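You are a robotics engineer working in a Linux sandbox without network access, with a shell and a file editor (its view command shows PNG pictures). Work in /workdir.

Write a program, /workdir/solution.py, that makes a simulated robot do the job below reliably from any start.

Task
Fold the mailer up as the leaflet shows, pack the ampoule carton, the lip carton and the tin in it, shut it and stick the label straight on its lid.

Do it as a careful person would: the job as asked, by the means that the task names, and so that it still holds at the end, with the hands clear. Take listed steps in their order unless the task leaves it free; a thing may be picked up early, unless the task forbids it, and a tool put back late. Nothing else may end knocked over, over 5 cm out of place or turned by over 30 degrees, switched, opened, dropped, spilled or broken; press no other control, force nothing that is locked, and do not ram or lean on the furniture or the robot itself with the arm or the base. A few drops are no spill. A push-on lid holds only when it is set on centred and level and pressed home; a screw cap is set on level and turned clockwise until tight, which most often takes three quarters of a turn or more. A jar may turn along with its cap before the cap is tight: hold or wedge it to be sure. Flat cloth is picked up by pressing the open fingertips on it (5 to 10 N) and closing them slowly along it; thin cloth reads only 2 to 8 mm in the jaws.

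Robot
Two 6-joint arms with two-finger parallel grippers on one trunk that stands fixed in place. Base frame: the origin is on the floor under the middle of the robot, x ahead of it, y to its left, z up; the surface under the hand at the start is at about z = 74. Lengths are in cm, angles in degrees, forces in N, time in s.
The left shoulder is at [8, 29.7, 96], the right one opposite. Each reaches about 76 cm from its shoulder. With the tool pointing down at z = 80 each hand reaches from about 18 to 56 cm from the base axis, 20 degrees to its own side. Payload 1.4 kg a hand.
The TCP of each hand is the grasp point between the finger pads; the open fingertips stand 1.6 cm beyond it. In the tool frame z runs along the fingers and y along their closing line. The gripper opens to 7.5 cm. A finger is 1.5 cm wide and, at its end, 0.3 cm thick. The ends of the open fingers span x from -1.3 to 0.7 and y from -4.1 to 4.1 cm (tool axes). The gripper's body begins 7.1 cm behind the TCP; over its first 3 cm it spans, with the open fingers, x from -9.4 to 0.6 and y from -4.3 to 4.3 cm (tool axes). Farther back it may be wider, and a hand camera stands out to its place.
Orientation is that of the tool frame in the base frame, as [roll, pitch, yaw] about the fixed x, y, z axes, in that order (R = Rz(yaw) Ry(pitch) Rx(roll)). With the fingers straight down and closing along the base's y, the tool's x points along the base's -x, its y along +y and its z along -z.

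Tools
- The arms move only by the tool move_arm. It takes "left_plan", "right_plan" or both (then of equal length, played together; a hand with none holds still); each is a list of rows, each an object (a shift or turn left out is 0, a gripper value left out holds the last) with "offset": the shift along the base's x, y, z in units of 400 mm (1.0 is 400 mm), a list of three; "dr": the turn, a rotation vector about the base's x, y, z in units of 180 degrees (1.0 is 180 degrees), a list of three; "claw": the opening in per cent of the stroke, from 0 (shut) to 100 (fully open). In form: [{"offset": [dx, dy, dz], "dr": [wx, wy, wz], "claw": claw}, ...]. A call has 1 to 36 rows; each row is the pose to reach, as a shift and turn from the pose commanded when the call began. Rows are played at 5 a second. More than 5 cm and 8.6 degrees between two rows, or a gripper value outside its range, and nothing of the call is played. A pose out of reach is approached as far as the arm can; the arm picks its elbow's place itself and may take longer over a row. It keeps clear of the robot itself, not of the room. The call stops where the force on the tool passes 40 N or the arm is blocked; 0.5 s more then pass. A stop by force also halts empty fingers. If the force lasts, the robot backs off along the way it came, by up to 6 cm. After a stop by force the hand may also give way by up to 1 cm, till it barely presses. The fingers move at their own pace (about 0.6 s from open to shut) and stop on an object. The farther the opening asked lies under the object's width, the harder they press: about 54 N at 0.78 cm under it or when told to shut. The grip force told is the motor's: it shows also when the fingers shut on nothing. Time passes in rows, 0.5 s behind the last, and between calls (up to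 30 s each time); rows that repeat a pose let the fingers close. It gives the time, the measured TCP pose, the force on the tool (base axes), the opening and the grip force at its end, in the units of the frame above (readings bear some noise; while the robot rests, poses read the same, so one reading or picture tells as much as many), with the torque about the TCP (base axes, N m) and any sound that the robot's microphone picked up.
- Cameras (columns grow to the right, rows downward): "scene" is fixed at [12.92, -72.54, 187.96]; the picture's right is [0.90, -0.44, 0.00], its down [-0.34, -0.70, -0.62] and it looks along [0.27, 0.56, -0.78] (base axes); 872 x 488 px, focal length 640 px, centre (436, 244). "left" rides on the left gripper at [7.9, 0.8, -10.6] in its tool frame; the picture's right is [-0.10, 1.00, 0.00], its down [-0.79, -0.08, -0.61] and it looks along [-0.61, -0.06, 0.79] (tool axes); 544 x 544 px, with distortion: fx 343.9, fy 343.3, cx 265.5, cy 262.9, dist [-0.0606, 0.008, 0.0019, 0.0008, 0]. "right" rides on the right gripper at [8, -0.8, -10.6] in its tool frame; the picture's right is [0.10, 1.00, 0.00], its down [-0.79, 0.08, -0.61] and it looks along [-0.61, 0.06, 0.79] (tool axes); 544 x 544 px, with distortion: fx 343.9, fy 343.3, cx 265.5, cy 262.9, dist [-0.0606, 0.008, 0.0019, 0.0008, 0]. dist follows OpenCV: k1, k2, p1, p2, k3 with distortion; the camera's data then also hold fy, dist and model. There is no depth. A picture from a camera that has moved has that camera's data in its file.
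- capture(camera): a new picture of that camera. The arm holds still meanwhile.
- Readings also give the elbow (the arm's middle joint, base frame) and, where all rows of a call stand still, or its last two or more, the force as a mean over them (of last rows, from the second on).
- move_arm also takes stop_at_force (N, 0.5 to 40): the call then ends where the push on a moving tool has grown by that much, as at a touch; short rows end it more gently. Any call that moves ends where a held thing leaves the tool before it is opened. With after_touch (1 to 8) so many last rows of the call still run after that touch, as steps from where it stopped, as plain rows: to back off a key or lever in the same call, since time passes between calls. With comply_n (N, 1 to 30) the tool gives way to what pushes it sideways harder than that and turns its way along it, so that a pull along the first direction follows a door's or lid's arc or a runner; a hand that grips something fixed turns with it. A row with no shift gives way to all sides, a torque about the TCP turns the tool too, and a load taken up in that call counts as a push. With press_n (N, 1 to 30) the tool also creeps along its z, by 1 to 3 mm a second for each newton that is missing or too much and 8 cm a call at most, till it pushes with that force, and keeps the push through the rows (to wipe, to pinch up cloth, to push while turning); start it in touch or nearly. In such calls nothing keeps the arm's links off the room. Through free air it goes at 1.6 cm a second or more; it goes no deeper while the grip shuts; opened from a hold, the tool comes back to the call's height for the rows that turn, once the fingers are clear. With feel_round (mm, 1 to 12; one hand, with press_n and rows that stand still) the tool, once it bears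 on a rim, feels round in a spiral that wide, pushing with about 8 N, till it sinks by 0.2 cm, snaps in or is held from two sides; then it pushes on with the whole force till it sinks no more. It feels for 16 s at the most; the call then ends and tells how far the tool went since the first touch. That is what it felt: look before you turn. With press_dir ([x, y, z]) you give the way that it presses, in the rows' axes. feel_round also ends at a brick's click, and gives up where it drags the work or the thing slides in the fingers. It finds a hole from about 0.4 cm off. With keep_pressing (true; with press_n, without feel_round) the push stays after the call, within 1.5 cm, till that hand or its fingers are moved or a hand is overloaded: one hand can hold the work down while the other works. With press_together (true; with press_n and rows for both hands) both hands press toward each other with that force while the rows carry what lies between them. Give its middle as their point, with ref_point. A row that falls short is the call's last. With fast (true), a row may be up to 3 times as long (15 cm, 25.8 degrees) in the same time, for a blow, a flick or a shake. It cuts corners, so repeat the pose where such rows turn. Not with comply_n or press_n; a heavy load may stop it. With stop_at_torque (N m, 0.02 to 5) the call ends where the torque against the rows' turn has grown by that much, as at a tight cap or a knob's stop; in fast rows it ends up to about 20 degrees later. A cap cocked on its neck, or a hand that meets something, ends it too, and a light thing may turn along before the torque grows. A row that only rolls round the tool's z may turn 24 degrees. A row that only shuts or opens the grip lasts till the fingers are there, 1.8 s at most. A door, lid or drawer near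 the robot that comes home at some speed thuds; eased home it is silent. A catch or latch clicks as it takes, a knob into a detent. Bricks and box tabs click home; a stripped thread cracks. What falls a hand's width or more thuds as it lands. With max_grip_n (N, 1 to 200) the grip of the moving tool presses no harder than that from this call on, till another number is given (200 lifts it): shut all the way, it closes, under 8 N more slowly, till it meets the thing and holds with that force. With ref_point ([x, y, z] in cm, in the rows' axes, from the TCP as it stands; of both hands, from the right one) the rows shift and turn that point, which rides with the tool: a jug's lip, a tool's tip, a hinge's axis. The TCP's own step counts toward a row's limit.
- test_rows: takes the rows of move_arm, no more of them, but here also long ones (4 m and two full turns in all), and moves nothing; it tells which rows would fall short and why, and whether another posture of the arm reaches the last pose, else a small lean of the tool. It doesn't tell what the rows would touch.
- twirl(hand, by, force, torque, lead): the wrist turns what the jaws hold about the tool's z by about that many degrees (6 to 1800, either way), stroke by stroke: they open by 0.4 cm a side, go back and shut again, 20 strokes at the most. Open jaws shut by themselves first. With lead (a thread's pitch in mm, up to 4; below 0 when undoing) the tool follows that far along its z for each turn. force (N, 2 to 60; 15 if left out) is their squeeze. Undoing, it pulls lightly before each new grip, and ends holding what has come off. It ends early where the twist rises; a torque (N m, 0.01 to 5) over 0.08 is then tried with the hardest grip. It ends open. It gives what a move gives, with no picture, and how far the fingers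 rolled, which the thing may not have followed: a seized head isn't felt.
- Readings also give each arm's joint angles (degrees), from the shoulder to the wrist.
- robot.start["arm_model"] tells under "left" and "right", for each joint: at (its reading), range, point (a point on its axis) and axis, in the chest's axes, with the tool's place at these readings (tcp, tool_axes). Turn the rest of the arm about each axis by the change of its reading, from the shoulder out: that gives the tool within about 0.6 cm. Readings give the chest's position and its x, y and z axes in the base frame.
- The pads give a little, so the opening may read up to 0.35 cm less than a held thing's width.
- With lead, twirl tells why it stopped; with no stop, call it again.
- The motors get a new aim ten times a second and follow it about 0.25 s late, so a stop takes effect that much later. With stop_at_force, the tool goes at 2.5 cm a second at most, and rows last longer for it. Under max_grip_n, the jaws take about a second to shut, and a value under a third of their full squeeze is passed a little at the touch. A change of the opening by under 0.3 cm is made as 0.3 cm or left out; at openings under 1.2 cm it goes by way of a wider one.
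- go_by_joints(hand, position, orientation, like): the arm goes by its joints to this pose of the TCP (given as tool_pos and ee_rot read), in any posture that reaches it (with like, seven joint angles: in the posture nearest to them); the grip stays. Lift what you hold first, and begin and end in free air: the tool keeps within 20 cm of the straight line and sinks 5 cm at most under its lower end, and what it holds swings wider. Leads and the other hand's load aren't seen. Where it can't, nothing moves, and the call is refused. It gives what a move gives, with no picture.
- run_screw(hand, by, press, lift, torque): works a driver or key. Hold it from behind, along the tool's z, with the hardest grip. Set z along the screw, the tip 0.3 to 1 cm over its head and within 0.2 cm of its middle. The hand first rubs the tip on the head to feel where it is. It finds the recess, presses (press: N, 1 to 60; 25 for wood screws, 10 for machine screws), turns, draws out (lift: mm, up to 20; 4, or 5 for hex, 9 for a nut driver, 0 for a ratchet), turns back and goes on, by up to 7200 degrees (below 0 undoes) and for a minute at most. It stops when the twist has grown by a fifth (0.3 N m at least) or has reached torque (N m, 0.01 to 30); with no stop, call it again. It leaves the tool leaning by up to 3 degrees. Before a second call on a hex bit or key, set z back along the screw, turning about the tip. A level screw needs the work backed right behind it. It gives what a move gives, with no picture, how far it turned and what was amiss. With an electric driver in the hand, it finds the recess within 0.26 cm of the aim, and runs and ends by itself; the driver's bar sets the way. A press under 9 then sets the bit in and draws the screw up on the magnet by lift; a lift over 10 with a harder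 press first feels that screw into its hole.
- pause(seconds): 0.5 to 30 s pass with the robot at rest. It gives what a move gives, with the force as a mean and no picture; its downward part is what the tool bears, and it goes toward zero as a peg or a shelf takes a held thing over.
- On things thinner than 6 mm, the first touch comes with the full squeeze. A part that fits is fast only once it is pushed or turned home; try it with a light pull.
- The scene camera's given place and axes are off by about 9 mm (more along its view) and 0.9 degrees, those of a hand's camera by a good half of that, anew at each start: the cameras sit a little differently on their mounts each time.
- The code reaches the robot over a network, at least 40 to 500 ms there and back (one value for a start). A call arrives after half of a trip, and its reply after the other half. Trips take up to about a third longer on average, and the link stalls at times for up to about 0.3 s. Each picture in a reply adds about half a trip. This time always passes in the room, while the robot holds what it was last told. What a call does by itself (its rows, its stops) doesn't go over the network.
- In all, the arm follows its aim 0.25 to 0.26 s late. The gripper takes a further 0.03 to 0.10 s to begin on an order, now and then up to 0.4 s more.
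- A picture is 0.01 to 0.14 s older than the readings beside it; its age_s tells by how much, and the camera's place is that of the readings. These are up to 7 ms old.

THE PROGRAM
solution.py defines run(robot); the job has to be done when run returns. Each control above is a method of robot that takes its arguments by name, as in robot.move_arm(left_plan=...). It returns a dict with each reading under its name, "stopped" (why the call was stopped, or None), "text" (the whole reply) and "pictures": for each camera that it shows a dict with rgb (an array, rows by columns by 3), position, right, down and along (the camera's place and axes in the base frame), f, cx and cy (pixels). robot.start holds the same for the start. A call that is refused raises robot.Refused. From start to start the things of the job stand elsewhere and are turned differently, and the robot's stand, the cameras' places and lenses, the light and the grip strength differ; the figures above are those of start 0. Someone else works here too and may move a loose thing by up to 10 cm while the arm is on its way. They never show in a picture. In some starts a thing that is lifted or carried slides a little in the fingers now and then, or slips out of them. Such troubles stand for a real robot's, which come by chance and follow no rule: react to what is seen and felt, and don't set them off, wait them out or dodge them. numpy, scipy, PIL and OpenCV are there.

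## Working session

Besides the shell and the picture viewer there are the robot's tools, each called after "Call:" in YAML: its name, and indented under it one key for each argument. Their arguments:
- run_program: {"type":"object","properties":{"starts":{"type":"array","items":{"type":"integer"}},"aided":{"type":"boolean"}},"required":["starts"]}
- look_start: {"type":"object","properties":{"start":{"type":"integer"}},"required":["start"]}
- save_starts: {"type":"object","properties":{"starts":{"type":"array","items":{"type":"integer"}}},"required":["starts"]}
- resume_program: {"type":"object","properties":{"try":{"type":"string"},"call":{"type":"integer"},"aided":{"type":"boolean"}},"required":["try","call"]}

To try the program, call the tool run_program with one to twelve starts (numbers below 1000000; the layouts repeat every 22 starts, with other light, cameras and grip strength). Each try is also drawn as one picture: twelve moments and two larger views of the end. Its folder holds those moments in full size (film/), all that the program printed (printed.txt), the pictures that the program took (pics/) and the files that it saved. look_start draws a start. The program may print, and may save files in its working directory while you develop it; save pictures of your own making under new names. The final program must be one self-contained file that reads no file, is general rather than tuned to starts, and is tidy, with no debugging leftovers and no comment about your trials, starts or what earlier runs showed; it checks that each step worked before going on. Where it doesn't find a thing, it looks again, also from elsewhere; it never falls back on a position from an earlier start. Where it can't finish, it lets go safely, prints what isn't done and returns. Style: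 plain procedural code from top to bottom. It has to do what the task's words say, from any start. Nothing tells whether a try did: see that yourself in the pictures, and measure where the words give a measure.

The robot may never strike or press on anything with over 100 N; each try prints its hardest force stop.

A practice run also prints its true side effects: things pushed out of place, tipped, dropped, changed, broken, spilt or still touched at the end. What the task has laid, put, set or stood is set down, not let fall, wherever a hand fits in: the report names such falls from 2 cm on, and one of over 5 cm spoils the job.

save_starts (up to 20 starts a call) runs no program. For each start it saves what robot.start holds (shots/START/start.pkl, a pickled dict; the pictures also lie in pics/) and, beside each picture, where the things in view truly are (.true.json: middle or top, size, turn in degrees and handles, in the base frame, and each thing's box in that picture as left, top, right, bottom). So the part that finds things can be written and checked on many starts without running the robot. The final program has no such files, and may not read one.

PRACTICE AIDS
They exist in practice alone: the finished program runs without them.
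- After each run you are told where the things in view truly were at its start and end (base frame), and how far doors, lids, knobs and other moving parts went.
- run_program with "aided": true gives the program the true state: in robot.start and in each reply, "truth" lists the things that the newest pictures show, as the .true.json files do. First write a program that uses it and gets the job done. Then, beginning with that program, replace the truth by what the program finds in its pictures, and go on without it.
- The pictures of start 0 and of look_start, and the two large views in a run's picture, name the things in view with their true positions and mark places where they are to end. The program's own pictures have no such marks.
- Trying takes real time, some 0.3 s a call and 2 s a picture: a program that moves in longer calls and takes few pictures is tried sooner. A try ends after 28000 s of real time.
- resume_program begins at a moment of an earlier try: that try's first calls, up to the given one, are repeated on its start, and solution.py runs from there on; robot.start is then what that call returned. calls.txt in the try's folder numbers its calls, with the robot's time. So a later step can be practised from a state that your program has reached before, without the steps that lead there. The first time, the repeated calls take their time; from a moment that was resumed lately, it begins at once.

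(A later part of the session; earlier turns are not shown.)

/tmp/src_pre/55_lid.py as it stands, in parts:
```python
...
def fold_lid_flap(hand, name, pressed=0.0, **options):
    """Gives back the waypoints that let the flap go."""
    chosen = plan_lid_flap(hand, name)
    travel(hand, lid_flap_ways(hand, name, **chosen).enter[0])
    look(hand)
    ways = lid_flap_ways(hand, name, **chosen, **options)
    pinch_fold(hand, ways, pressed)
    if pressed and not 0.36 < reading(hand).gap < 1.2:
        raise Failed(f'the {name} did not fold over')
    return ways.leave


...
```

```bash
cd /workdir && cat src/44_ears.py; grep -n -A70 '== .*lid' runs/087_start131/log.txt | cut -c1-230 | head -130
```

```text
# ---------------------------------------------------------------- folding flaps that stand

def lead_round(hand, ways):
    """Goes along waypoints, never far ahead of the flap, with the force that it is felt to need.

    Their push is a mere direction. The hand that holds the mailer pushes against it.
    """
    def finger(way):
        return way.p + np.sign(ways[0].R[:, 1] @ ways[0].push) * way.gap / 2 * way.R[:, 1]
    holder, force, left = S.aim[OTHER[hand]], 0.0, ways
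    for _ in range(22):
        push = force * left[0].push
        together({hand: [left[:4][-1]._replace(push=push)],
                  OTHER[hand]: [holder._replace(push=holder.push - 0.8 * push * (1, 1, 0))]}, 1.5)
        here = finger(as_true(hand, reading(hand)))
        before, left = len(left), list(dropwhile(lambda way: (here - finger(way)) @ way.push > 0, ways))
        if len(left) < 3:
            return
        force = np.clip(felt(hand) @ left[0].push + 1.3 * (len(left) >= before), 0, 13)


def pinch_fold_ways(hand, hinge, runs, toward, R, radius, start, end=140, depth=0.0):
    """One open finger leads a standing flap round its hinge. With a depth, both then press it flat that far in."""
    def way(angle, push=0.0, behind=0.5, room=1.0, radius=radius):
        (c, s), radius = cos_sin(angle), min(radius, np.interp(angle, (30, 90), (radius, 4.2)))
        height = radius * s - behind * c
        gap = (max(height, 0.6) if angle < 90 else height) + room
        return at(hand, hinge + runs * (radius * c + behind * s) + toward * height, R, gap,
                  push * (toward * c - runs * s), toward)

    def off(near):
        return shifted(near, -6.5 * near.R[:, 2])
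    first = min(start, 20) - 20
    entry = way(first, behind=1.3, room=2.2)
    parts = SimpleNamespace(enter=[off(entry), entry],
                            carry=[way(angle, 1) for angle in np.arange(end, first + 15, -4)[::-1]])
    if depth:
        parts.close = [way(145, room=0.15)]
        parts.shut = [at(hand, hinge - depth * runs + 0.15 * toward, R)]
        eased = at(hand, hinge - depth * runs - 0.15 * toward, R, 1.1, finger=-toward)
        parts.leave = [eased, way(150, room=0.3, radius=depth + 0.5), way(130, radius=depth + 0.8),
                       way(110), way(90, behind=1.0)]
    else:
        parts.close = [way(100)]
        parts.leave = [way(80), way(55, behind=1.0)]
    parts.leave.append(off(parts.leave[-1]))
    return parts


def pinch_fold(hand, ways, pressed=0.0):
    holder = S.aim[OTHER[hand]]
    stroke(hand, ways.enter, cm=2.5, settle=0)
    lead_round(hand, ways.carry)
    together({hand: ways.close, OTHER[hand]: [holder]})
    if pressed:
        stroke(hand, ways.shut, settle=round(5 * pressed), max_grip_n=40)


def fold_front_ear(hand):
    make_room(unfit_for_front_ears, unfit_for_back_ears, unfit_for_left_wall)
    name = hand + ' front ear'

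    def make(lean, forward):
        hinge = np.array([EAR_U + 0.3, -FLOOR_V - 0.15, 2.6])
        return pinch_fold_ways(hand, hinge, X, Y, tool(lean, forward, spin=90), 3.6, min(S.folds[name], -20), depth=2.7)
    chosen = choose(hand, lambda **choice: joined(make(**choice)), obstacles(without=[name, 'front wall']), None,
                    lean=(28, 20, 12), forward=(6, 0))
    S.unsure = [name, 'front wall']
    hold_front_wall(OTHER[hand], joined(make(**chosen)))
    look(hand)
    ways = make(**chosen)
    pinch_fold(hand, ways, pressed=1.0)
    stroke(hand, ways.leave, max_grip_n=200)
    look(hand, {name: (-30, 10, 50, 92)})
    release(OTHER[hand])


def fold_back_ear(hand):
    """The ear is folded flat on the lying back wall, so that it springs back to upright."""
    def far(pose):
        return far_off(pose, hand, (16, 8.5), 52) + 2 * far_off(pose, OTHER[hand], (4, 4), 53)
    name, flap = hand + ' back ear', Flap(np.array([EAR_U, 8.5, 0]), X, 5.1)
    postures = [tool(0, forward, yaw) for yaw in (0, 15, 25) for forward in (8, 15, 22)]
    paths = [joined(pry_ways(hand, flap, R)) + joined(scoop_ways(hand, flap, R, (35, 40))) for R in postures[::2]]
    make_room(far, unfit_for_back_ears, unfit_for_left_wall, strokes=[(hand, paths)])
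    chosen = choose(hand, lambda **choice: joined(scoop_ways(hand, flap, **choice)), obstacles(without=[name]), None,
                    R=postures, leans=[(45, 45), (35, 40), (25, 35)])
    S.unsure = [name]
    pry_up(hand, name, flap, postures, [(3, 4), (5, 3.5)], joined(scoop_ways(hand, flap, **chosen)),
           [{name: 90}, {name: 130}])
    ways = scoop_ways(hand, flap, **chosen)
    stroke(hand, ways.enter[:1], cm=3, settle=0)
    stroke(hand, ways.enter[1:] + ways.carry, settle=8)
    stroke(hand, ways.leave, cm=1.8)
    look(hand, {name: (20, 55, 96)})
    let_go(OTHER[hand])
411:== 361_fold_lid_flaps t=684.6
412-#364 cap l 39.3,4.3,-88 t0 lbe:90 lfe:90 liw:89 low:90 lwT:90 rwT:93
413-   fit l ok sh 0.72 st 0.02 n566 cam 0.0 0.1 M 38.6 4.4 -88 (d -0.7 0.1 -0.0)
414-#365 hold_lid l tip 7.7 6.1 11.6 err 0.1 -0.0 0.0 F 3 5 -0 g4.61 | 39.3,4.1,-88 t0 bw:89 lbe:90 lfe:90 liw:89 low:90 lwT:90
415-#366 pinch l tip 7.6 6.0 11.5 err 0.0 -0.1 -0.0 F 2 3 1 g0.23 | 39.0,3.9,-87 t0 bw:90 lbe:90 lfe:90 liw:89 llW:2 low:90 lwT:90 l:-3
416-#367 hold_lid l tip 7.7 5.8 11.6 err 0.1 -0.1 0.0 F 2 4 0 g0.23 | 39.0,3.9,-87 t0 bw:90 lbe:90 lfe:90 liw:89 llW:2 low:90 lwT:90
417-#369 cap r 39.0,3.9,-87 t0 bw:90 lbe:90 lfe:90 liw:89 llW:2 low:90 lwT:90
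418-   fit r ok sh 0.71 st 0.00 n258 cam 0.0 0.0 M 38.7 4.6 -87 (d -0.3 0.7 0.2)
419-#370 pinch_fold r tip 0.9 10.1 22.0 err -0.1 -0.2 -0.2 F 3 -8 0 g2.81 | 39.0,3.9,-87 t0 bw:90 lbe:90 lfe:90 liw:89 low:90 lwT:90
420-#371 lead_round r tip 1.0 7.1 23.2 err 0.0 0.6 0.2 F -1 8 3 g1.59 | 39.0,3.9,-87 t0 bw:90 lbe:90 lfe:90 liw:89 low:90 lwT:90 tf:4
421-#372 lead_round r tip 1.0 6.5 23.2 err 0.0 0.6 0.3 F -1 8 2 g1.88 | 39.0,3.9,-88 t0 bw:90 lbe:90 lfe:90 liw:89 llW:2 low:90 lwT:90 tf:6
422-#373 lead_round r tip 1.0 6.2 23.1 err 0.0 0.6 0.4 F -0 8 4 g2.58 | 39.0,4.0,-89 t0 bw:90 lbe:90 lfe:90 liw:89 llW:2 low:90 lwT:90 l:2 tf:11
423-#374 lead_round r tip 1.0 6.0 23.1 err 0.0 0.7 0.6 F -0 8 3 g3.25 | 39.1,4.1,-89 t0 bw:90 lbe:90 lfe:90 liw:89 llW:2 low:90 lwT:90 l:3 tf:13
424-#375 lead_round r tip 1.0 5.8 23.0 err 0.0 0.7 0.8 F 0 8 5 g3.51 | 39.1,4.1,-90 t0 bw:90 lbe:90 lfe:90 liw:89 llW:3 low:90 lwT:90 l:3 tf:14
425-#376 lead_round r tip 1.0 5.4 22.7 err -0.0 0.4 0.7 F 1 9 4 g3.77 | 39.2,4.1,-90 t0 bw:90 lbe:90 lfe:90 liw:89 llW:3 low:90 lwT:90 l:3 tf:20
426-#377 lead_round r tip 1.0 4.3 21.7 err -0.0 -0.5 0.2 F 0 8 4 g4.23 | 39.3,4.2,-91 t0 bw:90 lbe:90 lfe:90 liw:89 llW:4 low:90 lwT:90 l:4 tf:41
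427-#378 lead_round r tip 1.0 3.4 20.3 err 0.0 -1.0 -0.1 F -1 4 5 g4.9 | 39.3,4.1,-91 t0 bw:90 lbe:90 lfe:90 liw:89 llW:4 low:90 lwT:90 l:3 tf:64
428-#379 lead_round r tip 1.4 2.9 17.7 err 0.4 -1.4 -1.1 F -0 0 6 g5.22 | 39.1,4.0,-89 t0 bw:90 lbe:90 lfe:90 liw:89 llW:3 low:90 lwT:90 l:2 tf:95
429-#380 lead_round r tip 1.6 3.5 15.9 err 0.6 -0.8 -1.1 F 1 -5 4 g5.22 | 38.9,3.9,-88 t0 bw:90 lbe:90 lfe:90 liw:89 llW:2 low:90 lwT:90 tf:117
430-#381 lead_round r tip 1.5 4.0 15.1 err 0.5 -0.6 -0.6 F 1 -2 4 g4.64 | 38.9,3.9,-88 t0 lbe:90 lfe:90 liw:89 llW:2 low:90 lwT:90 rwT:93 tf:130
431-#382 pinch_fold r tip 0.7 3.8 18.4 err -0.3 -0.4 0.7 F 0 2 -0 g5.25 | 38.9,3.8,-88 t0 bw:90 lbe:90 lfe:90 liw:89 llW:2 low:90 lwT:90 tf:94
432-#383 fold_lid_flaps r tip 6.1 4.7 25.4 err -0.1 -0.0 0.0 F -1 -1 -3 g4.35 | 38.9,3.8,-88 t0 bw:90 lbe:90 lfe:90 liw:89 llW:2 low:90 lwT:90 tf:67
433-#384 cap r 38.9,3.8,-88 t0 bw:90 lbe:90 lfe:90 liw:89 llW:2 low:90 lwT:90 tf:67
434-   fit r ok sh 0.67 st 0.02 n372 cam 0.0 0.0 M 38.9 4.5 -88 (d -0.0 0.7 -0.0) tf:65/67
435-#386 true_up r tip 18.3 9.5 14.7 err -0.0 -0.3 -0.3 F -1 -5 0 g2.75 | 38.9,3.8,-88 t0 bw:90 lbe:90 lfe:90 liw:89 low:90 lwT:90 tf:67
436-#387 cap r 38.9,3.8,-88 t0 bw:90 lbe:90 lfe:90 liw:89 low:90 lwT:90 tf:67
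437-   fit r ok sh 0.76 st 0.01 n444 cam 0.0 0.2 M 38.8 4.4 -88 (d -0.1 0.6 -0.1)
438-#388 pinch_fold r tip 12.4 10.1 12.3 err -0.1 0.4 0.1 F 1 4 0 g2.75 | 38.9,3.8,-88 t0 lbe:90 lfe:90 liw:89 low:90 lwT:90 rwT:93 tf:67
439-#389 lead_round r tip 13.1 7.3 12.4 err -0.1 0.7 0.3 F -0 5 -1 g1.54 | 38.9,3.8,-88 t0 lbe:90 liw:89 low:90 lwT:90 rbe:90 rlW:3 rwT:93 tf:67
440-#390 lead_round r tip 13.0 6.6 12.4 err -0.1 0.3 0.2 F -0 5 -0 g1.54 | 38.9,3.9,-88 t0 lbe:90 liw:89 low:90 lwT:90 rbe:90 rlW:8 rwT:93 tf:67
441-#391 lead_round r tip 13.0 6.4 12.5 err -0.1 0.5 0.3 F 0 6 -2 g1.83 | 38.9,3.9,-88 t0 lbe:90 liw:89 low:90 lwT:90 rbe:90 rlW:10 rwT:93 tf:67
442-#392 lead_round r tip 12.9 6.3 12.5 err -0.0 0.6 0.4 F 2 5 -1 g2.32 | 38.9,3.9,-89 t0 lbe:90 liw:89 llW:2 low:90 lwT:90 rbe:90 rlW:12 rwT:93 tf:67
443-#393 lead_round r tip 12.9 5.9 12.5 err -0.0 0.4 0.4 F 1 1 -2 g2.61 | 38.9,3.9,-89 t0 lbe:90 liw:89 llW:2 low:90 lwT:90 rbe:90 rlW:15 rwT:93 tf:67
444-#394 lead_round r tip 12.8 5.9 12.6 err 0.2 0.6 0.4 F 3 6 -0 g2.99 | 38.8,3.9,-90 t0 lbe:90 liw:89 llW:3 low:90 lwT:90 rbe:90 rlW:16 rwT:93 tf:67
445-#395 lead_round r tip 12.7 5.8 12.6 err 0.2 0.6 0.4 F 3 6 -1 g3.28 | 38.8,4.0,-90 t1 lbe:90 liw:89 llW:3 low:90 lwT:90 rbe:90 rlW:17 rwT:93 tf:67
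446-#396 lead_round r tip 12.4 5.4 12.5 err 0.1 0.2 0.4 F 4 6 -1 g3.28 | 38.8,4.0,-90 t1 lbe:90 liw:89 llW:3 low:90 lwT:90 rbe:90 rlW:26 row:90 rwT:93
447-#397 lead_round r tip 11.9 4.9 12.5 err -0.0 -0.0 0.4 F 4 3 -1 g3.77 | 38.8,4.0,-90 t1 lbe:90 liw:89 llW:3 low:90 lwT:90 rbe:90 rlW:39 row:90 rwT:93
448-#398 lead_round r tip 10.6 4.7 12.6 err -0.4 0.1 0.4 F 3 6 -2 g4.35 | 38.8,3.9,-90 t1 lbe:90 liw:89 llW:4 low:90 lwT:90 rbe:90 rlW:64 row:90 rwT:93
449-#399 lead_round r tip 10.0 5.4 12.5 err 0.2 0.9 0.3 F 4 5 -1 g4.76 | 38.2,3.9,-90 t0 lbe:90 liw:89 llW:3 low:90 lwT:90 rbe:90 rlW:73 row:90 rwT:93
450-#400 lead_round r tip 9.4 5.4 12.5 err 0.4 1.0 0.4 F 5 4 -1 g4.76 | 38.2,3.9,-89 t0 lbe:90 liw:89 llW:3 low:90 lwT:90 rbe:90 rlW:89 row:90 rwT:93
451-#401 lead_round r tip 8.1 5.1 12.7 err -0.2 0.6 0.6 F 3 -5 -0 g4.47 | 38.5,3.8,-88 t0 lbe:90 liw:89 low:90 lwT:90 rbe:90 riw:87 rlW:119 rwT:93
452-#402 lead_round r tip 7.1 5.8 12.8 err -0.0 1.0 0.7 F 4 -6 1 g3.97 | 38.5,3.7,-87 t0 lbe:90 liw:89 low:90 lwT:90 rbe:90 rlW:146 rwT:93 tf:67
453-#403 pinch_fold r tip 7.1 4.6 12.0 err 0.4 -0.0 -0.1 F 1 2 1 g2.67 | 38.9,3.8,-87 t0 lbe:90 liw:89 lwT:90 rbe:90 riw:87 rlW:135 row:90 rwT:93
454-#404 pinch_fold r tip 7.4 5.5 12.0 err -0.0 -0.2 -0.1 F -1 -4 -1 g0.49 | 38.8,3.9,-88 t0 lbe:90 liw:89 llW:2 low:90 lwT:90 rbe:90 riw:87 rlW:172 rwT:93
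455-#405 fold_lid_flaps r tip 7.4 5.5 12.1 err -0.0 0.0 -0.1 F -2 5 -2 g1.1 | 39.0,3.8,-88 t0 lbe:90 liw:89 low:90 lwT:90 rbe:90 riw:87 rlW:159 rwT:93
456-#406 fold_lid_flaps l tip 7.8 5.7 11.5 err 0.2 -0.0 -0.0 F -1 -1 -0 g3.54 | 39.0,3.8,-88 t0 lbe:90 liw:89 low:90 lwT:90 rbe:90 riw:87 rlW:159 rwT:93
457-#407 fold_lid_flaps l tip 16.4 5.4 15.4 err 0.1 -0.3 -0.0 F -3 -5 -0 g3.54 | 39.0,3.8,-88 t0 bw:90 rbe:90 rfe:90 riw:87 rlW:159 row:90 rwT:93 tf:67
458-#409 cap l 39.0,3.8,-88 t0 bw:90 rbe:90 rfe:90 riw:87 rlW:159 row:90 rwT:93 tf:67
459-   fit l ok sh 0.76 st 0.01 n370 cam 0.0 0.2 M 38.5 4.1 -88 (d -0.5 0.3 0.5)
460-#410 pinch_fold l tip 12.5 9.5 11.7 err 0.0 -0.1 0.2 F 2 4 0 g2.84 | 39.0,3.8,-88 t0 lbe:90 lwT:90 rbe:90 riw:87 rlW:159 row:90 rwT:93 tf:67
461-#411 lead_round l tip 13.3 6.6 11.7 err 0.1 0.1 0.2 F 0 5 -1 g1.62 | 38.8,3.6,-86 t0 lbe:90 llW:5 lwT:90 rbe:90 riw:87 rlW:161 row:90 rwT:93 tf:67
462-#412 lead_round l tip 13.1 5.8 11.8 err 0.0 -0.0 0.2 F 3 8 -1 g1.62 | 38.6,3.4,-84 t0 lbe:90 llW:6 lwT:90 rbe:90 riw:87 rlW:162 row:90 rwT:93 tf:67
463-#413 lead_round l tip 12.9 4.9 11.7 err 0.0 -0.5 0.1 F 3 6 -1 g2.52 | 38.5,2.9,-80 t0 lbe:90 llW:5 lwT:90 rbe:90 riw:87 rlW:166 row:90 rwT:93 tf:67
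464-#414 lead_round l tip 12.0 4.3 11.7 err -0.2 -0.6 0.2 F 3 5 -2 g3.62 | 38.1,2.5,-77 t0 lbe:90 llW:4 lwT:90 rbe:90 riw:87 rlW:170 row:90 rwT:93 tf:67
465-#415 lead_round l tip 10.8 4.2 11.8 err -0.3 -0.4 0.3 F 1 6 -1 g4.32 | 37.9,2.2,-75 t1 lbe:90 llW:4 lwT:90 rbe:90 riw:87 rlW:172 row:90 rwT:93 tf:67
466-#416 lead_round l tip 9.6 4.2 11.8 err -0.2 -0.2 0.3 F 2 5 -1 g4.73 | 37.3,2.0,-74 t0 lbe:90 llW:3 lwT:90 rbe:90 riw:87 rlW:172 row:90 rwT:93 tf:67
467-#417 lead_round l tip 8.8 4.4 11.9 err 0.0 -0.0 0.3 F 1 4 -1 g4.73 | 37.3,2.0,-74 t0 lbe:90 llW:3 lwT:90 rbe:90 riw:87 rlW:172 row:90 rwT:93 tf:67
468-#418 lead_round l tip 7.7 4.5 12.0 err -0.3 0.0 0.5 F 3 2 -1 g4.41 | 37.2,2.0,-73 t0 lbe:90 llW:3 lwT:90 rbe:90 riw:87 rlW:172 row:90 rwT:93 tf:67
469-#419 lead_round l tip 6.9 4.9 12.0 err -0.1 0.0 0.5 F 2 -4 1 g3.8 | 37.1,2.0,-74 t0 lbe:90 lwT:90 rbe:90 riw:87 rlW:172 row:90 rwT:93 tf:67
470-   TEXT stopped in row 2 (right hand): the held thing left the tool; the commanded pose is now the measured one [] [0.2, 0.0, -0.1] [0.5, 0.7, 1.2]
471-#421 pinch_fold l tip 6.7 4.3 11.6 err -0.0 -0.2 0.1 F 1 2 0 g2.7 | 37.1,2.0,-74 t0 lbe:90 llW:3 lwT:90 rbe:90 riw:87 rlW:172 row:90 rwT:93 tf:67
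472-#422 pinch_fold l tip 7.5 5.5 11.3 err 0.0 -0.0 -0.2 F -1 -2 -0 g0.0 | 37.1,2.0,-74 t0 lbe:90 lwT:90 rbe:90 riw:87 rlW:172 row:90 rwT:93 tf:67
473-PRINT Trying again, as the left wing did not fold over.
474-#423 back_off l tip 7.4 5.5 11.3 err -0.0 -0.0 0.0 F -0 1 -0 g0.0 | 37.5,2.2,-72 t0 lbe:90 lwT:90 rbe:90 riw:87 rlW:137 row:90 rwT:93 tf:67
475-#423 back_off r tip 7.4 5.4 12.0 err 0.1 -0.1 -0.1 F -0 -0 -0 g2.93 | 37.5,2.2,-72 t0 lbe:90 lwT:90 rbe:90 riw:87 rlW:137 row:90 rwT:93 tf:67
476-#424 back_off r tip 16.5 5.4 16.4 err 0.1 -0.2 -0.2 F -2 -3 -2 g2.93 | 37.5,2.2,-72 t0 bw:90 lbe:90 liw:89 low:90 lwT:90 rlW:103 rwT:93 tf:67
477-#425 back_off l tip 15.6 5.5 17.2 err 0.1 0.0 -0.1 F -3 -2 -1 g0.0 | 37.5,2.2,-72 t0 lbe:90 lwT:90 rbe:90 rfe:90 riw:87 rlW:103 row:90 rwT:93 tf:67
478-#428 cap l 37.5,2.2,-72 t0 lbe:90 lfe:90 liw:89 low:90 lwT:90 rlW:103 rwT:93 tf:67
479-#429 cap r 37.5,2.2,-72 t0 lbe:90 lfe:90 liw:89 low:90 lwT:90 rlW:103 rwT:93 tf:67
480-#432 cap l 37.5,2.2,-72 t0 lbe:90 lfe:90 liw:89 low:90 lwT:90 rlW:103 rwT:93 tf:67
481-#433 cap r 37.5,2.2,-72 t0 lbe:90 lfe:90 liw:89 low:90 lwT:90 rlW:103 rwT:93 tf:67
--
518:== 459_fold_lid_flaps t=851.8
519-#462 cap l 42.5,3.5,-86 t0 bw:89 lbe:90 lfe:90 liw:89 low:90 lwT:90 rlW:102 tf:67
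520-   fit l ok sh 0.68 st 0.02 n612 cam 0.0 0.1 M 42.0 3.8 -86 (d -0.5 0.3 -0.0)
521-#463 hold_lid l tip 7.6 5.6 11.2 err -0.0 -0.3 -0.3 F 2 4 0 g4.47 | 42.5,3.3,-86 t0 bw:90 lbe:90 lfe:90 liw:89 low:90 lwT:90 rlW:102 tf:67
522-#464 pinch l tip 7.7 5.6 11.2 err 0.1 -0.2 -0.4 F 1 4 1 g0.23 | 42.3,3.2,-85 t0 bw:90 lbe:90 lfe:90 liw:90 low:90 lwT:90 rlW:102 tf:67
523-#465 hold_lid l tip 7.6 5.6 11.2 err 0.0 -0.2 -0.3 F 1 5 -3 g0.23 | 42.2,3.2,-85 t0 bw:90 lbe:90 lfe:90 liw:90 low:90 lwT:90 rlW:102 tf:67
524-#467 cap r 42.2,3.2,-85 t0 bw:90 lbe:90 lfe:90 liw:90 low:90 lwT:90 rlW:102 tf:67
525-   fit r ok sh 0.78 st 0.01 n454 cam 0.0 0.1 M 42.0 3.7 -86 (d -0.2 0.5 -0.6)
526-#468 pinch_fold r tip 13.3 8.5 11.1 err 0.2 0.0 -0.4 F 2 1 -1 g2.78 | 42.2,3.2,-85 t0 lbe:90 lfe:90 liw:90 low:90 lwT:90 rbe:90 rlW:102 rwT:92
527-#469 lead_round r tip 13.1 5.8 11.5 err 0.2 0.1 -0.1 F 1 6 -1 g2.46 | 42.2,3.2,-85 t0 lbe:90 liw:90 low:90 lwT:90 rbe:90 rlW:102 row:90 rwT:92
528-#470 lead_round r tip 12.7 5.3 11.4 err 0.1 -0.0 -0.1 F 1 6 -0 g2.96 | 42.2,3.2,-85 t0 lbe:90 liw:90 low:90 lwT:90 rbe:90 rlW:102 row:90 rwT:92
529-#471 lead_round r tip 12.1 5.0 11.4 err 0.0 0.0 -0.2 F 2 6 -1 g3.57 | 42.2,3.2,-85 t0 lbe:90 liw:90 low:90 lwT:90 rbe:90 rlW:102 row:90 rwT:92
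530-#472 lead_round r tip 11.7 4.7 11.4 err 0.1 -0.0 -0.2 F 2 4 -2 g4.06 | 42.2,3.2,-85 t0 lbe:90 liw:90 low:90 lwT:90 rbe:90 rlW:102 row:90 rwT:92
531-#473 lead_round r tip 10.9 4.6 11.5 err 0.1 0.0 -0.1 F 2 8 -0 g4.47 | 42.2,3.2,-85 t0 lbe:90 liw:90 lwT:90 rbe:90 riw:88 rlW:102 row:90 rwT:92
532-#474 lead_round r tip 10.2 4.4 11.4 err 0.1 -0.1 -0.2 F 1 5 -2 g4.76 | 42.2,3.2,-85 t0 lbe:90 liw:90 lwT:90 rbe:90 riw:88 rlW:102 row:90 rwT:92
533-#475 lead_round r tip 9.3 4.4 11.4 err 0.0 -0.0 -0.2 F 1 5 -1 g4.76 | 42.2,3.2,-85 t0 lbe:90 liw:90 lwT:90 rbe:90 riw:88 rlW:102 row:90 rwT:92
534-#476 lead_round r tip 8.6 4.3 11.3 err 0.0 -0.2 -0.2 F 1 2 -0 g4.76 | 42.2,3.2,-85 t0 lbe:90 liw:90 lwT:90 rbe:90 riw:88 rlW:104 row:90 rwT:92
535-#477 lead_round r tip 8.0 4.4 11.4 err 0.2 -0.3 -0.2 F 1 -3 -0 g4.38 | 42.2,3.2,-85 t0 lbe:90 liw:90 lwT:90 rbe:90 riw:88 rlW:112 row:90 rwT:92
536-#478 lead_round r tip 7.6 4.6 11.4 err 0.2 -0.2 -0.1 F 1 -4 2 g4.09 | 42.2,3.2,-85 t0 lbe:90 liw:90 lwT:90 rbe:90 riw:88 rlW:121 row:90 rwT:92
537-#479 lead_round r tip 7.1 5.0 11.5 err 0.2 0.1 -0.0 F 2 -2 2 g3.77 | 42.2,3.2,-85 t0 lbe:90 liw:90 low:90 lwT:90 rbe:90 riw:88 rlW:134 rwT:92
538-#480 pinch_fold r tip 7.0 4.6 11.4 err 0.3 -0.0 -0.2 F 0 5 -1 g2.67 | 42.2,3.2,-85 t0 lbe:90 liw:90 lwT:90 rbe:90 riw:88 rlW:135 row:90 rwT:92
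539-#481 pinch_fold r tip 7.4 5.4 11.4 err -0.0 -0.3 -0.2 F -0 -6 1 g0.49 | 42.0,3.2,-86 t0 lbe:90 liw:90 llW:2 low:90 lwT:90 rbe:90 riw:88 rlW:172 rwT:92
540-#482 fold_lid_flaps r tip 7.4 5.3 11.4 err -0.0 -0.1 -0.2 F -1 6 -1 g1.1 | 42.1,3.2,-86 t0 lbe:90 liw:90 low:90 lwT:90 rbe:90 riw:88 rlW:159 rwT:91
541-#483 fold_lid_flaps l tip 7.7 5.6 11.3 err 0.1 -0.3 -0.3 F 0 1 -2 g3.51 | 42.1,3.2,-86 t0 lbe:90 liw:90 low:90 lwT:90 rbe:90 riw:88 rlW:159 rwT:91
542-#484 fold_lid_flaps l tip 16.6 6.0 15.2 err 0.3 0.1 -0.2 F -4 -8 -0 g3.51 | 42.1,3.2,-86 t0 bw:90 rbe:90 rfe:90 riw:88 rlW:159 row:90 rwT:91 tf:67
543-#486 cap l 42.1,3.1,-86 t0 bw:90 rbe:90 rfe:90 riw:88 rlW:159 row:90 rwT:91 tf:67
544-   fit l ok sh 0.75 st 0.01 n453 cam 0.0 0.1 M 41.7 3.5 -86 (d -0.4 0.4 0.2)
545-#487 pinch_fold l tip 12.7 9.5 11.5 err 0.1 -0.0 -0.0 F 4 10 -2 g2.84 | 42.2,3.1,-86 t0 lbe:90 lwT:90 rbe:90 riw:88 rlW:159 row:90 rwT:91 tf:67
546-#488 lead_round l tip 13.2 6.5 11.7 err 0.1 0.2 0.1 F 0 6 -0 g1.57 | 42.0,2.9,-84 t0 lbe:90 llW:5 lwT:90 rbe:90 riw:88 rlW:161 row:90 rwT:91 tf:67
547-#489 lead_round l tip 13.2 6.0 11.7 err 0.2 0.2 0.1 F 1 4 -0 g2.06 | 41.8,2.8,-83 t0 lbe:90 llW:6 lwT:90 rbe:90 riw:88 rlW:162 row:90 rwT:91 tf:67
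548-#490 lead_round l tip 13.0 5.6 11.7 err 0.2 0.2 0.1 F 3 5 -2 g2.75 | 41.6,2.6,-81 t0 lbe:90 llW:6 lwT:90 rbe:90 riw:88 rlW:164 row:90 rwT:91 tf:67
549-#491 lead_round l tip 12.5 5.1 11.7 err 0.0 -0.0 0.1 F 1 5 -0 g3.25 | 41.4,2.3,-79 t0 lbe:90 llW:5 lwT:90 rbe:90 riw:88 rlW:166 row:90 rwT:91 tf:67
550-#492 lead_round l tip 11.7 4.6 11.6 err 0.0 -0.2 0.1 F 3 5 -2 g3.94 | 41.1,2.0,-77 t0 lbe:90 llW:6 lwT:90 rbe:90 riw:88 rlW:168 row:90 rwT:91 tf:67
551-#493 lead_round l tip 10.8 4.6 11.7 err -0.0 0.0 0.2 F 4 5 -1 g4.44 | 40.8,1.9,-76 t0 lbe:90 llW:7 lwT:90 rbe:90 riw:88 rlW:168 row:90 rwT:91 tf:66
552-#494 lead_round l tip 9.8 4.8 11.9 err -0.1 0.3 0.3 F 2 6 -1 g4.73 | 40.7,1.8,-75 t0 lbe:90 llW:6 lwT:90 rbe:90 riw:88 rlW:169 row:90 rwT:91 tf:66
553-#495 lead_round l tip 8.7 4.9 11.9 err -0.0 0.4 0.3 F 2 5 -1 g4.73 | 40.5,1.7,-74 t0 lbe:90 llW:5 lwT:90 rbe:90 riw:88 rlW:170 row:90 rwT:91 tf:66
554-#496 lead_round l tip 7.7 5.0 11.9 err -0.1 0.3 0.3 F 1 3 0 g4.32 | 40.4,1.7,-74 t0 lbe:90 llW:4 lwT:90 rbe:90 riw:88 rlW:170 row:90 rwT:91 tf:66
555-#497 lead_round l tip 6.9 5.1 11.6 err -0.1 0.2 0.0 F 2 -7 2 g3.71 | 40.3,1.7,-74 t0 lbe:90 llW:2 lwT:90 rbe:90 riw:88 rlW:170 row:90 rwT:91 tf:66
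556-#498 pinch_fold l tip 6.7 4.6 11.3 err -0.0 -0.0 -0.2 F 1 3 -2 g2.73 | 40.3,1.7,-74 t0 lbe:90 llW:4 lwT:90 rbe:90 riw:88 rlW:170 row:90 rwT:91 tf:66
557-#499 pinch_fold l tip 7.6 5.6 11.5 err 0.1 -0.1 -0.1 F -0 -4 2 g0.0 | 40.3,1.7,-74 t0 lbe:90 lwT:90 rbe:90 riw:88 rlW:170 row:90 rwT:91 tf:66
558-PRINT Trying again, as the left wing did not fold over.
559-#500 back_off l tip 7.6 5.6 11.5 err -0.0 -0.0 0.0 F 1 1 0 g0.0 | 40.5,2.1,-72 t0 lbe:90 lwT:90 rbe:90 rfe:90 riw:88 rlW:136 row:90 rwT:91
560-#500 back_off r tip 7.3 5.1 11.3 err -0.0 -0.2 -0.1 F -0 -1 0 g2.9 | 40.5,2.1,-72 t0 lbe:90 lwT:90 rbe:90 rfe:90 riw:88 rlW:136 row:90 rwT:91
561-#501 back_off l tip 15.8 5.4 17.5 err 0.1 -0.2 0.1 F -3 -4 1 g0.0 | 40.5,2.1,-72 t0 bw:90 rbe:90 rfe:90 riw:88 rlW:135 row:90 rwT:91 tf:66
562-#502 back_off r tip 16.2 5.4 16.4 err 0.1 0.0 -0.0 F -3 -6 -0 g2.9 | 40.5,2.1,-72 t0 lbe:90 lwT:90 rbe:90 rfe:90 riw:88 rlW:104 row:90 rwT:91
563-#505 cap l 40.5,2.1,-72 t0 lbe:90 lfe:90 liw:90 low:90 lwT:90 rlW:104 rwT:91 tf:66
564-#506 cap r 40.5,2.1,-72 t0 lbe:90 lfe:90 liw:90 low:90 lwT:90 rlW:104 rwT:91 tf:66
565-#509 cap l 40.5,2.1,-72 t0 lbe:90 lfe:90 liw:90 low:90 lwT:90 rlW:104 rwT:91 tf:66
566-#510 cap r 40.5,2.1,-72 t0 lbe:90 lfe:90 liw:90 low:90 lwT:90 rlW:104 rwT:91 tf:66
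567-#513 cap l 40.5,2.1,-72 t0 lbe:90 lfe:90 liw:90 low:90 lwT:90 rlW:104 rwT:91 tf:66
568-#514 cap r 40.5,2.1,-72 t0 lbe:90 lfe:90 liw:90 low:90 lwT:90 rlW:104 rwT:91 tf:66
569-   fit l ok sh 0.59 st 0.01 n927 cam 0.0 0.0 M 40.2 2.3 -72 (d -0.3 0.2 -0.1) l:1/-0 tf:66/66 lW:1/1 rW:101/104
570-   fit l ok sh 0.67 st 0.02 n319 cam 0.1 0.1 M 40.2 2.5 -72 (d -0.3 0.4 -0.0) l:3/-0 tf:68/66 lW:1/1 rW:101/104
571-   fit r ok sh 0.68 st 0.01 n345 cam 0.0 0.1 M 40.2 2.4 -72 (d -0.3 0.3 -0.1) l:1/-0 tf:68/66 lW:1/1 rW:101/104
572-   fit r ok sh 0.65 st 0.00 n631 cam 0.0 0.1 M 40.3 2.5 -72 (d -0.2 0.4 -0.0) l:1/-0 tf:68/66 lW:2/1 rW:100/104
573-   fit l ok sh 0.56 st 0.02 n676 cam 0.0 0.0 M 40.3 2.5 -72 (d -0.2 0.4 -0.2) l:2/-0 tf:68/66 lW:2/1 rW:100/104
574-   fit r ok sh 0.69 st 0.01 n814 cam 0.0 0.2 M 40.2 2.6 -72 (d -0.3 0.5 -0.1) l:13/-0 tf:68/66 lW:-5/1 rW:103/104
575-   fit l ok sh 0.59 st 0.00 n927 cam 0.1 0.1 M 40.2 2.5 -72 (d -0.3 0.4 -0.1) l:1/-0 tf:65/66 lW:1/1 rW:102/104
```

View /workdir/runs/087_start133/pics/000_scene.png

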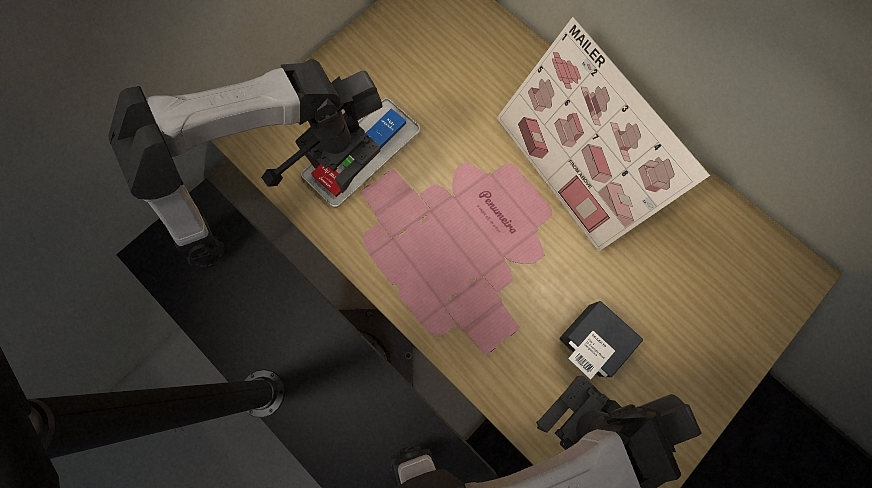

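```bash
cd /workdir && cp old/src_ctx20b/44_ears.py src/44_ears.py && cp old/src_ctx20b/55_lid.py src/55_lid.py && sed -i 's/not 0.36 < reading/not 0.31 < reading/' src/55_lid.py && diff -r old/src_ctx20b src; cat src/60_label.py; cat src/70_run.py
```

```text
diff -r old/src_ctx20b/40_fold.py src/40_fold.py
344c344
<     """The nearer hand works beside the wall's notch, and the other holds the floor down near its own end."""
---
>     """The nearer hand works beside the wall's notch. The other holds the floor down, short of the slots at its end."""
353,354c353,354
<     hold_down(OTHER[hand], [(side - u, 3.0) for side in (5, 4, 3) if 7 < side - u < 9.5],
<               path + joined(front_wall_fold_ways(hand, **chosen)),
---
>     path += joined(front_wall_fold_ways(hand, **chosen))
>     hold_down(OTHER[hand], [(min(5 - u, 8.0), v) for v in (3, 3.6, 4.2)], path,
diff -r old/src_ctx20b/55_lid.py src/55_lid.py
62c62
<     if pressed and not 0.36 < reading(hand).gap < 1.2:
---
>     if pressed and not 0.31 < reading(hand).gap < 1.2:


# ---------------------------------------------------------------- the label

LABEL_U, LID_TOP = 2.1, WALL + CARD
# How the right hand holds the label by its faces: its yaw and spin, and the fingertips' place on the label.
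Hold = namedtuple('Hold', 'yaw spin u v')


def at_label(pose, height, hold, tilt, gap, ahead=0.0, back=0.0, finger=None):
    R = about(X, -tilt) @ tool(0, 90, -hold.yaw, hold.spin)
    level = R[:, 2] * (1, 1, 0)
    return at('right', (hold.u, hold.v + ahead, height) - back * level / length(level), R, gap,
              finger=finger, pose=pose)


def label_taking_ways(hold, tilt):
    """The lower finger goes in under the label and lifts its end; only then does the upper one come down on it."""
    under = -0.8 - 1.7 * np.tan(np.radians(tilt))
    return [at_label(S.places['label'], FEEDER_TOP + up, hold, tilt, gap, ahead, back, -Z) for gap, ahead, back, up in
            ((5, 0, 3.5, under), (5, 0, 0, under), (3, 0, 0, 0.2), (0, 0, 0, 0.5), (0, 1.5, 0, 6))]


def label_place():
    return np.array([*placed(S.mailer, (LABEL_U, 0, 0))[:2], S.mailer[2]])


def label_laying_ways(hold, tilt):
    """The label's far edge meets the lid first, and the fingers come down in an arc about it."""
    def way(angle, gap=0.0, back=0.0, up=0.0):
        c, s = np.multiply(cos_sin(angle), LABEL_HALF[1] - hold.v)
        return at_label(label_place(), LID_TOP + s + up, hold, tilt, gap, LABEL_HALF[1] - hold.v - c, back)
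    return SimpleNamespace(over=[way(tilt + 5, up=3), way(tilt + 5, up=1.3)],
                           down=[way(angle) for angle in np.linspace(tilt + 5, 7, 6)],
                           leave=[way(7, 1), way(7, 1, 3), way(7, 1, 3, 6)])


def plan_label_laying(hold):
    cloud = obstacles(without=['lid', 'label'])
    return min((trouble('right', joined(label_laying_ways(hold, tilt)), cloud, None) + 0.08 * tilt, tilt)
               for tilt in (30, 40, 50))


def sight_label():
    """Looks from close by where the label is, and whether its end is free."""
    for _ in range(3):
        before = S.places['label']

        def watching(forward, back):
            return [at('right', (0, -back, 17), tool(0, forward), FULL_GAP, pose=(*before[:2], -90))]
        chosen = choose('right', watching, obstacles(), None, forward=(0, 10, 20), back=(6, 9))
        arrive({'right': watching(**chosen)[0], 'left': parked('left', 0)})
        view = picture('right')
        if not find_label([view]):
            raise Failed('the label is no longer where it was')
        if length(S.places['label'][:2] - before[:2]) < 3:
            break
    if find_feeder(view) and length(S.places['feeder'][:2] - S.places['label'][:2]) < LABEL_FED - 1.2:
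        raise Failed('the label does not stand out from the feeder')


def take_label():
    """Pinches the end of the label that stands out from the feeder and peels it off."""
    sight_label()
    cloud, options = obstacles(without=['label', 'feeder']), []
    for yaw, spin in product((0, 20, -20, 40, -40), (90, -90)):
        hold = Hold(yaw, spin, 1.7 * cos_sin(yaw)[1], 1.4 - LABEL_HALF[1])
        cost, tilt = min((trouble('right', label_taking_ways(hold, tilt), cloud, None) + 0.15 * max(tilt, 22), tilt)
                         for tilt in (15, 22, 30, 40))
        options.append((cost + plan_label_laying(hold)[0] + 0.03 * abs(yaw), hold, tilt))
    _, hold, tilt = min(options)
    ways = label_taking_ways(hold, tilt)
    travel('right', ways[0])
    stroke('right', ways[1:2])
    stroke('right', ways[2:4], cm=0.6, settle=3, max_grip_n=200)
    S.held['right'], S.taken_along = hold, ways
    stroke('right', ways[4:], carrying=True)
    if find_label([picture('right')]):
        forget_load('right')
        raise Failed('the label stayed on the feeder')
    S.load['right'] = np.array([(-1.5, 0, 4, 2), (1.5, 0, 4, 2)])


def label_in_hand(view, hold):
    """The hold that a picture of the label in the right hand shows, or None. The label droops a little."""
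    tips, spread = as_true('right', reading('right')), np.array([6, 0.6, 0.6, 5])

    def corners(change):
        yaw, u, v, droop = change + (hold.yaw, hold.u, hold.v, 5)
        return tips.p + (LABEL_CORNERS - (u, v, 0)) @ (tips.R @ tool(0, 90, -yaw, hold.spin).T @ about(X, -droop)).T

    def misses(change, pixels):
        return misses_of(view, corners(change), pixels)
    for patch in patches(view.colours['white'], 600, 4):
        pixels = own_outline(view, patch)
        pixels = pixels[misses(np.zeros(4), pixels) < 60]
        if len(pixels) > 80:
            change = least_squares(lambda change: np.r_[misses(change, pixels), 4 * change / spread], np.zeros(4),
                                   x_scale=spread, loss='soft_l1').x
            if (abs(misses(change, pixels)) < 4).mean() > 0.6:
                return Hold(hold.yaw + change[0], hold.spin, hold.u + change[1], hold.v + change[2])
    return None


def on_label(u, v, R, up=0.0, force=0.0, gap=0.0):
    return at('left', (-u, v, LID_TOP + dip(R) + up), R, gap, (0, 0, -force), pose=label_place())


def watch_label():
    """The hold that the left hand sees the right one have on the label."""
    def watching(lean, u, v):
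        return [on_label(u, v, tool(lean, 0, 0, 90), 12, gap=FULL_GAP)]
    S.load['right'] = NO_LOAD
    for places in ({'u': (-3, -6), 'v': (3, 5)}, {'u': (-8, -10), 'v': (6, 8)}, {'u': (0, -2), 'v': (7, 9)}):
        chosen = choose('left', watching, obstacles(), standing('right'), lean=(10, 20, 30), **places)
        travel('left', watching(**chosen)[0])
        hold = label_in_hand(look('left'), S.held['right'])
        if hold:
            return hold
    forget_load('right')
    raise Failed('the label is not seen in the hand')


def lay_label():
    """The left hand pins the label's far end to the lid while the right hand draws out."""
    def pinning(lean, yaw):
        R = tool(lean, 0, yaw, 90)
        return [on_label(-5, 2.5, R, 7), on_label(0, 2.5, R, 2.5), on_label(0, 2.5, R, 0.7), on_label(0, 2.5, R, 0, 6)]
    tilt = plan_label_laying(S.held['right'])[1]
    park('left')
    travel('right', label_laying_ways(S.held['right'], tilt).over[0], carrying=True)
    ways = label_laying_ways(watch_label(), tilt)
    stroke('right', ways.over, carrying=True)
    chosen = choose('left', pinning, obstacles(without=['lid']), swept('right', ways.down + ways.leave),
                    lean=(25, 35, 45, 55), yaw=(0, -15, -30))
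    travel('left', pinning(**chosen)[0])
    stroke('right', ways.down, cm=0.6)
    stroke('left', pinning(**chosen)[1:3])
    stroke('left', pinning(**chosen)[3:], cm=0.3)
    forget_load('right')
    S.label_laid = True
    stroke('right', ways.leave, cm=0.6)
    stroke('left', pinning(**chosen)[2:0:-1])


def press_label():
    """Dabs the label down all over, and looks whether it lies straight in its place."""
    park('right')
    dabs = ((0.8, 0), (0.3, 0), (0, 0), (0, 3), (0, 7), (0, 7), (0.1, 0), (0.8, 0))
    R = choose('left', lambda R: [on_label(u, v, R, 0, 7) for u, v in product((-2, 2), (-3.3, 3.3))],
               obstacles(without=['lid']), None, R=[tool(lean, 0, 0, 90) for lean in (25, 35, 15)])['R']
    travel('left', on_label(0, 3.3, R, 2.5))
    stroke('left', [on_label(u, v, R, *dab) for u, v in product((0, -2, 2), np.linspace(3.3, -3.3, 6)) for dab in dabs])
    let_go('left')
    travel('left', on_label(-4, 0, tool(10, 0, 0, 90), 12, gap=FULL_GAP))
    view = look('left', {'lid': (91, 70)})
    fits = [fitted_body(view, LABEL_CORNERS + LID_TOP * Z, patch) for patch in patches(view.colours['white'], 600, 4)]
    pose, share = max([(None, 0), *fits], key=lambda pair: pair[1])
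    if share < 0.3 or length(pose[:2] - label_place()[:2]) > 2 or abs(wrap(pose[2] - S.mailer[2], 180)) > 6:
        print('The label is not seen to lie straight in its place.')
    S.label_pressed = True


def label_next():
    """Takes the next step with the label. Tells whether there was one left."""
    if S.label_pressed:
        return False
    if S.label_laid:
        press_label()
    elif S.held:
        lay_label()
    else:
        take_label()
    return True


# ---------------------------------------------------------------- the job

def set_up(robot):
    S.robot, S.reply, S.clicks, S.wariness = robot, robot.start, 0, 0.0
    S.aim, S.lead, S.held, S.places, S.unsure = {}, {}, {}, {}, []
    S.error, S.load, S.bears_at = (dict.fromkeys(HANDS, value) for value in (NO_ERROR, NO_LOAD, 0))
    S.mount, S.cast = dict.fromkeys(HANDS, np.zeros(3)), dict.fromkeys(HANDS, np.zeros(2))
    S.mailer, S.folds, S.clutter = np.zeros(3), dict.fromkeys(NAMES[1:], 0.0), np.zeros((0, 3))
    S.latched, S.packed, S.label_laid, S.label_pressed = set(), [], False, False
    S.sent, S.doubt = {hand: reading(hand) for hand in HANDS}, first_doubt()
    for hand in HANDS:
        stay(hand)


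def back_off(hands=HANDS):
    """The hands stop pushing, let go of the mailer and draw back the way that has the most room."""
    gaps = {}
    for hand in hands:
        stay(hand)
        gap, S.bears_at[hand] = reading(hand).gap, 0
        if lost_good(hand) and not isinstance(S.held.get(hand), Hold):
            forget_load(hand)
        gaps[hand] = 0 if hand in S.held else min(gap + 1.8 * (gap > 0.01), FULL_GAP)
    move({hand: [S.aim[hand]._replace(gap=gaps[hand])] for hand in hands}, settle=3, max_grip_n=22 if S.held else 200)
    for hand in sorted(hands, key=lambda hand: -S.aim[hand].p[2]):
        here, cloud, other = S.aim[hand], obstacles(), standing(OTHER[hand])

        def crowding(shift):
            arm = swept(hand, [here, shifted(here, shift)])
            return (np.maximum(2 - room_for(arm, cloud, other), 0) ** 2).mean() + 9 * max(-limit_margin(arm.q), 0)
        if here.p[2] < TABLE + 18:
            shifts = [up * Z - back * here.R[:, 2] for up, back in ((9, 0), (5, 5), (2, 9), (0, 10), (5, 0))]
            move({hand: [shifted(here, min(shifts, key=crowding))]}, cm=1.5)


def put_back():
    """What a hand still holds is set down where it was taken."""
    for hand in list(S.held):
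        *open_ways, gripping, lifted = S.taken_along
        travel(hand, lifted)
        stroke(hand, [gripping])
        forget_load(hand)
        grip(hand, open_ways[-1].gap)
        stroke(hand, open_ways[::-1])


def see_through(take_step, look_first, most_failures):
    """Takes steps until none is left. After one that fails, the hands let go and the table is looked over anew."""
    failures, upset = 0, False
    for _ in range(18 + most_failures):
        try:
            if upset:
                back_off()
            if upset or look_first:
                survey()
            S.unsure, upset, look_first = [], False, False
            if not take_step():
                return
        except (Failed, S.robot.Refused) as failure:
            failures, upset = failures + 1, True
            if failures > most_failures:
                raise Failed(failure)
            print(f'Trying again, as {failure}.')
    raise Failed('it took too many steps')


STAGES = [('folding the mailer', fold_next, True, 8), ('packing', pack_next, True, 8),
          ('shutting the lid', shut_next, False, 4), ('sticking the label on', label_next, False, 4)]


def run(robot):
    set_up(robot)
    for number, (_, *stage) in enumerate(STAGES):
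        try:
            see_through(*stage)
        except Failed as failure:
            print(f'Stopped, as {failure}. Not done: {", ".join(what for what, *_ in STAGES[number:])}.')
            break
    try:
        back_off()
        put_back()
        arrive({hand: parked(hand, S.aim[hand].gap) for hand in HANDS})
    except (Failed, robot.Refused) as failure:
        print(f'The hands could not be drawn right back, as {failure}.')
```

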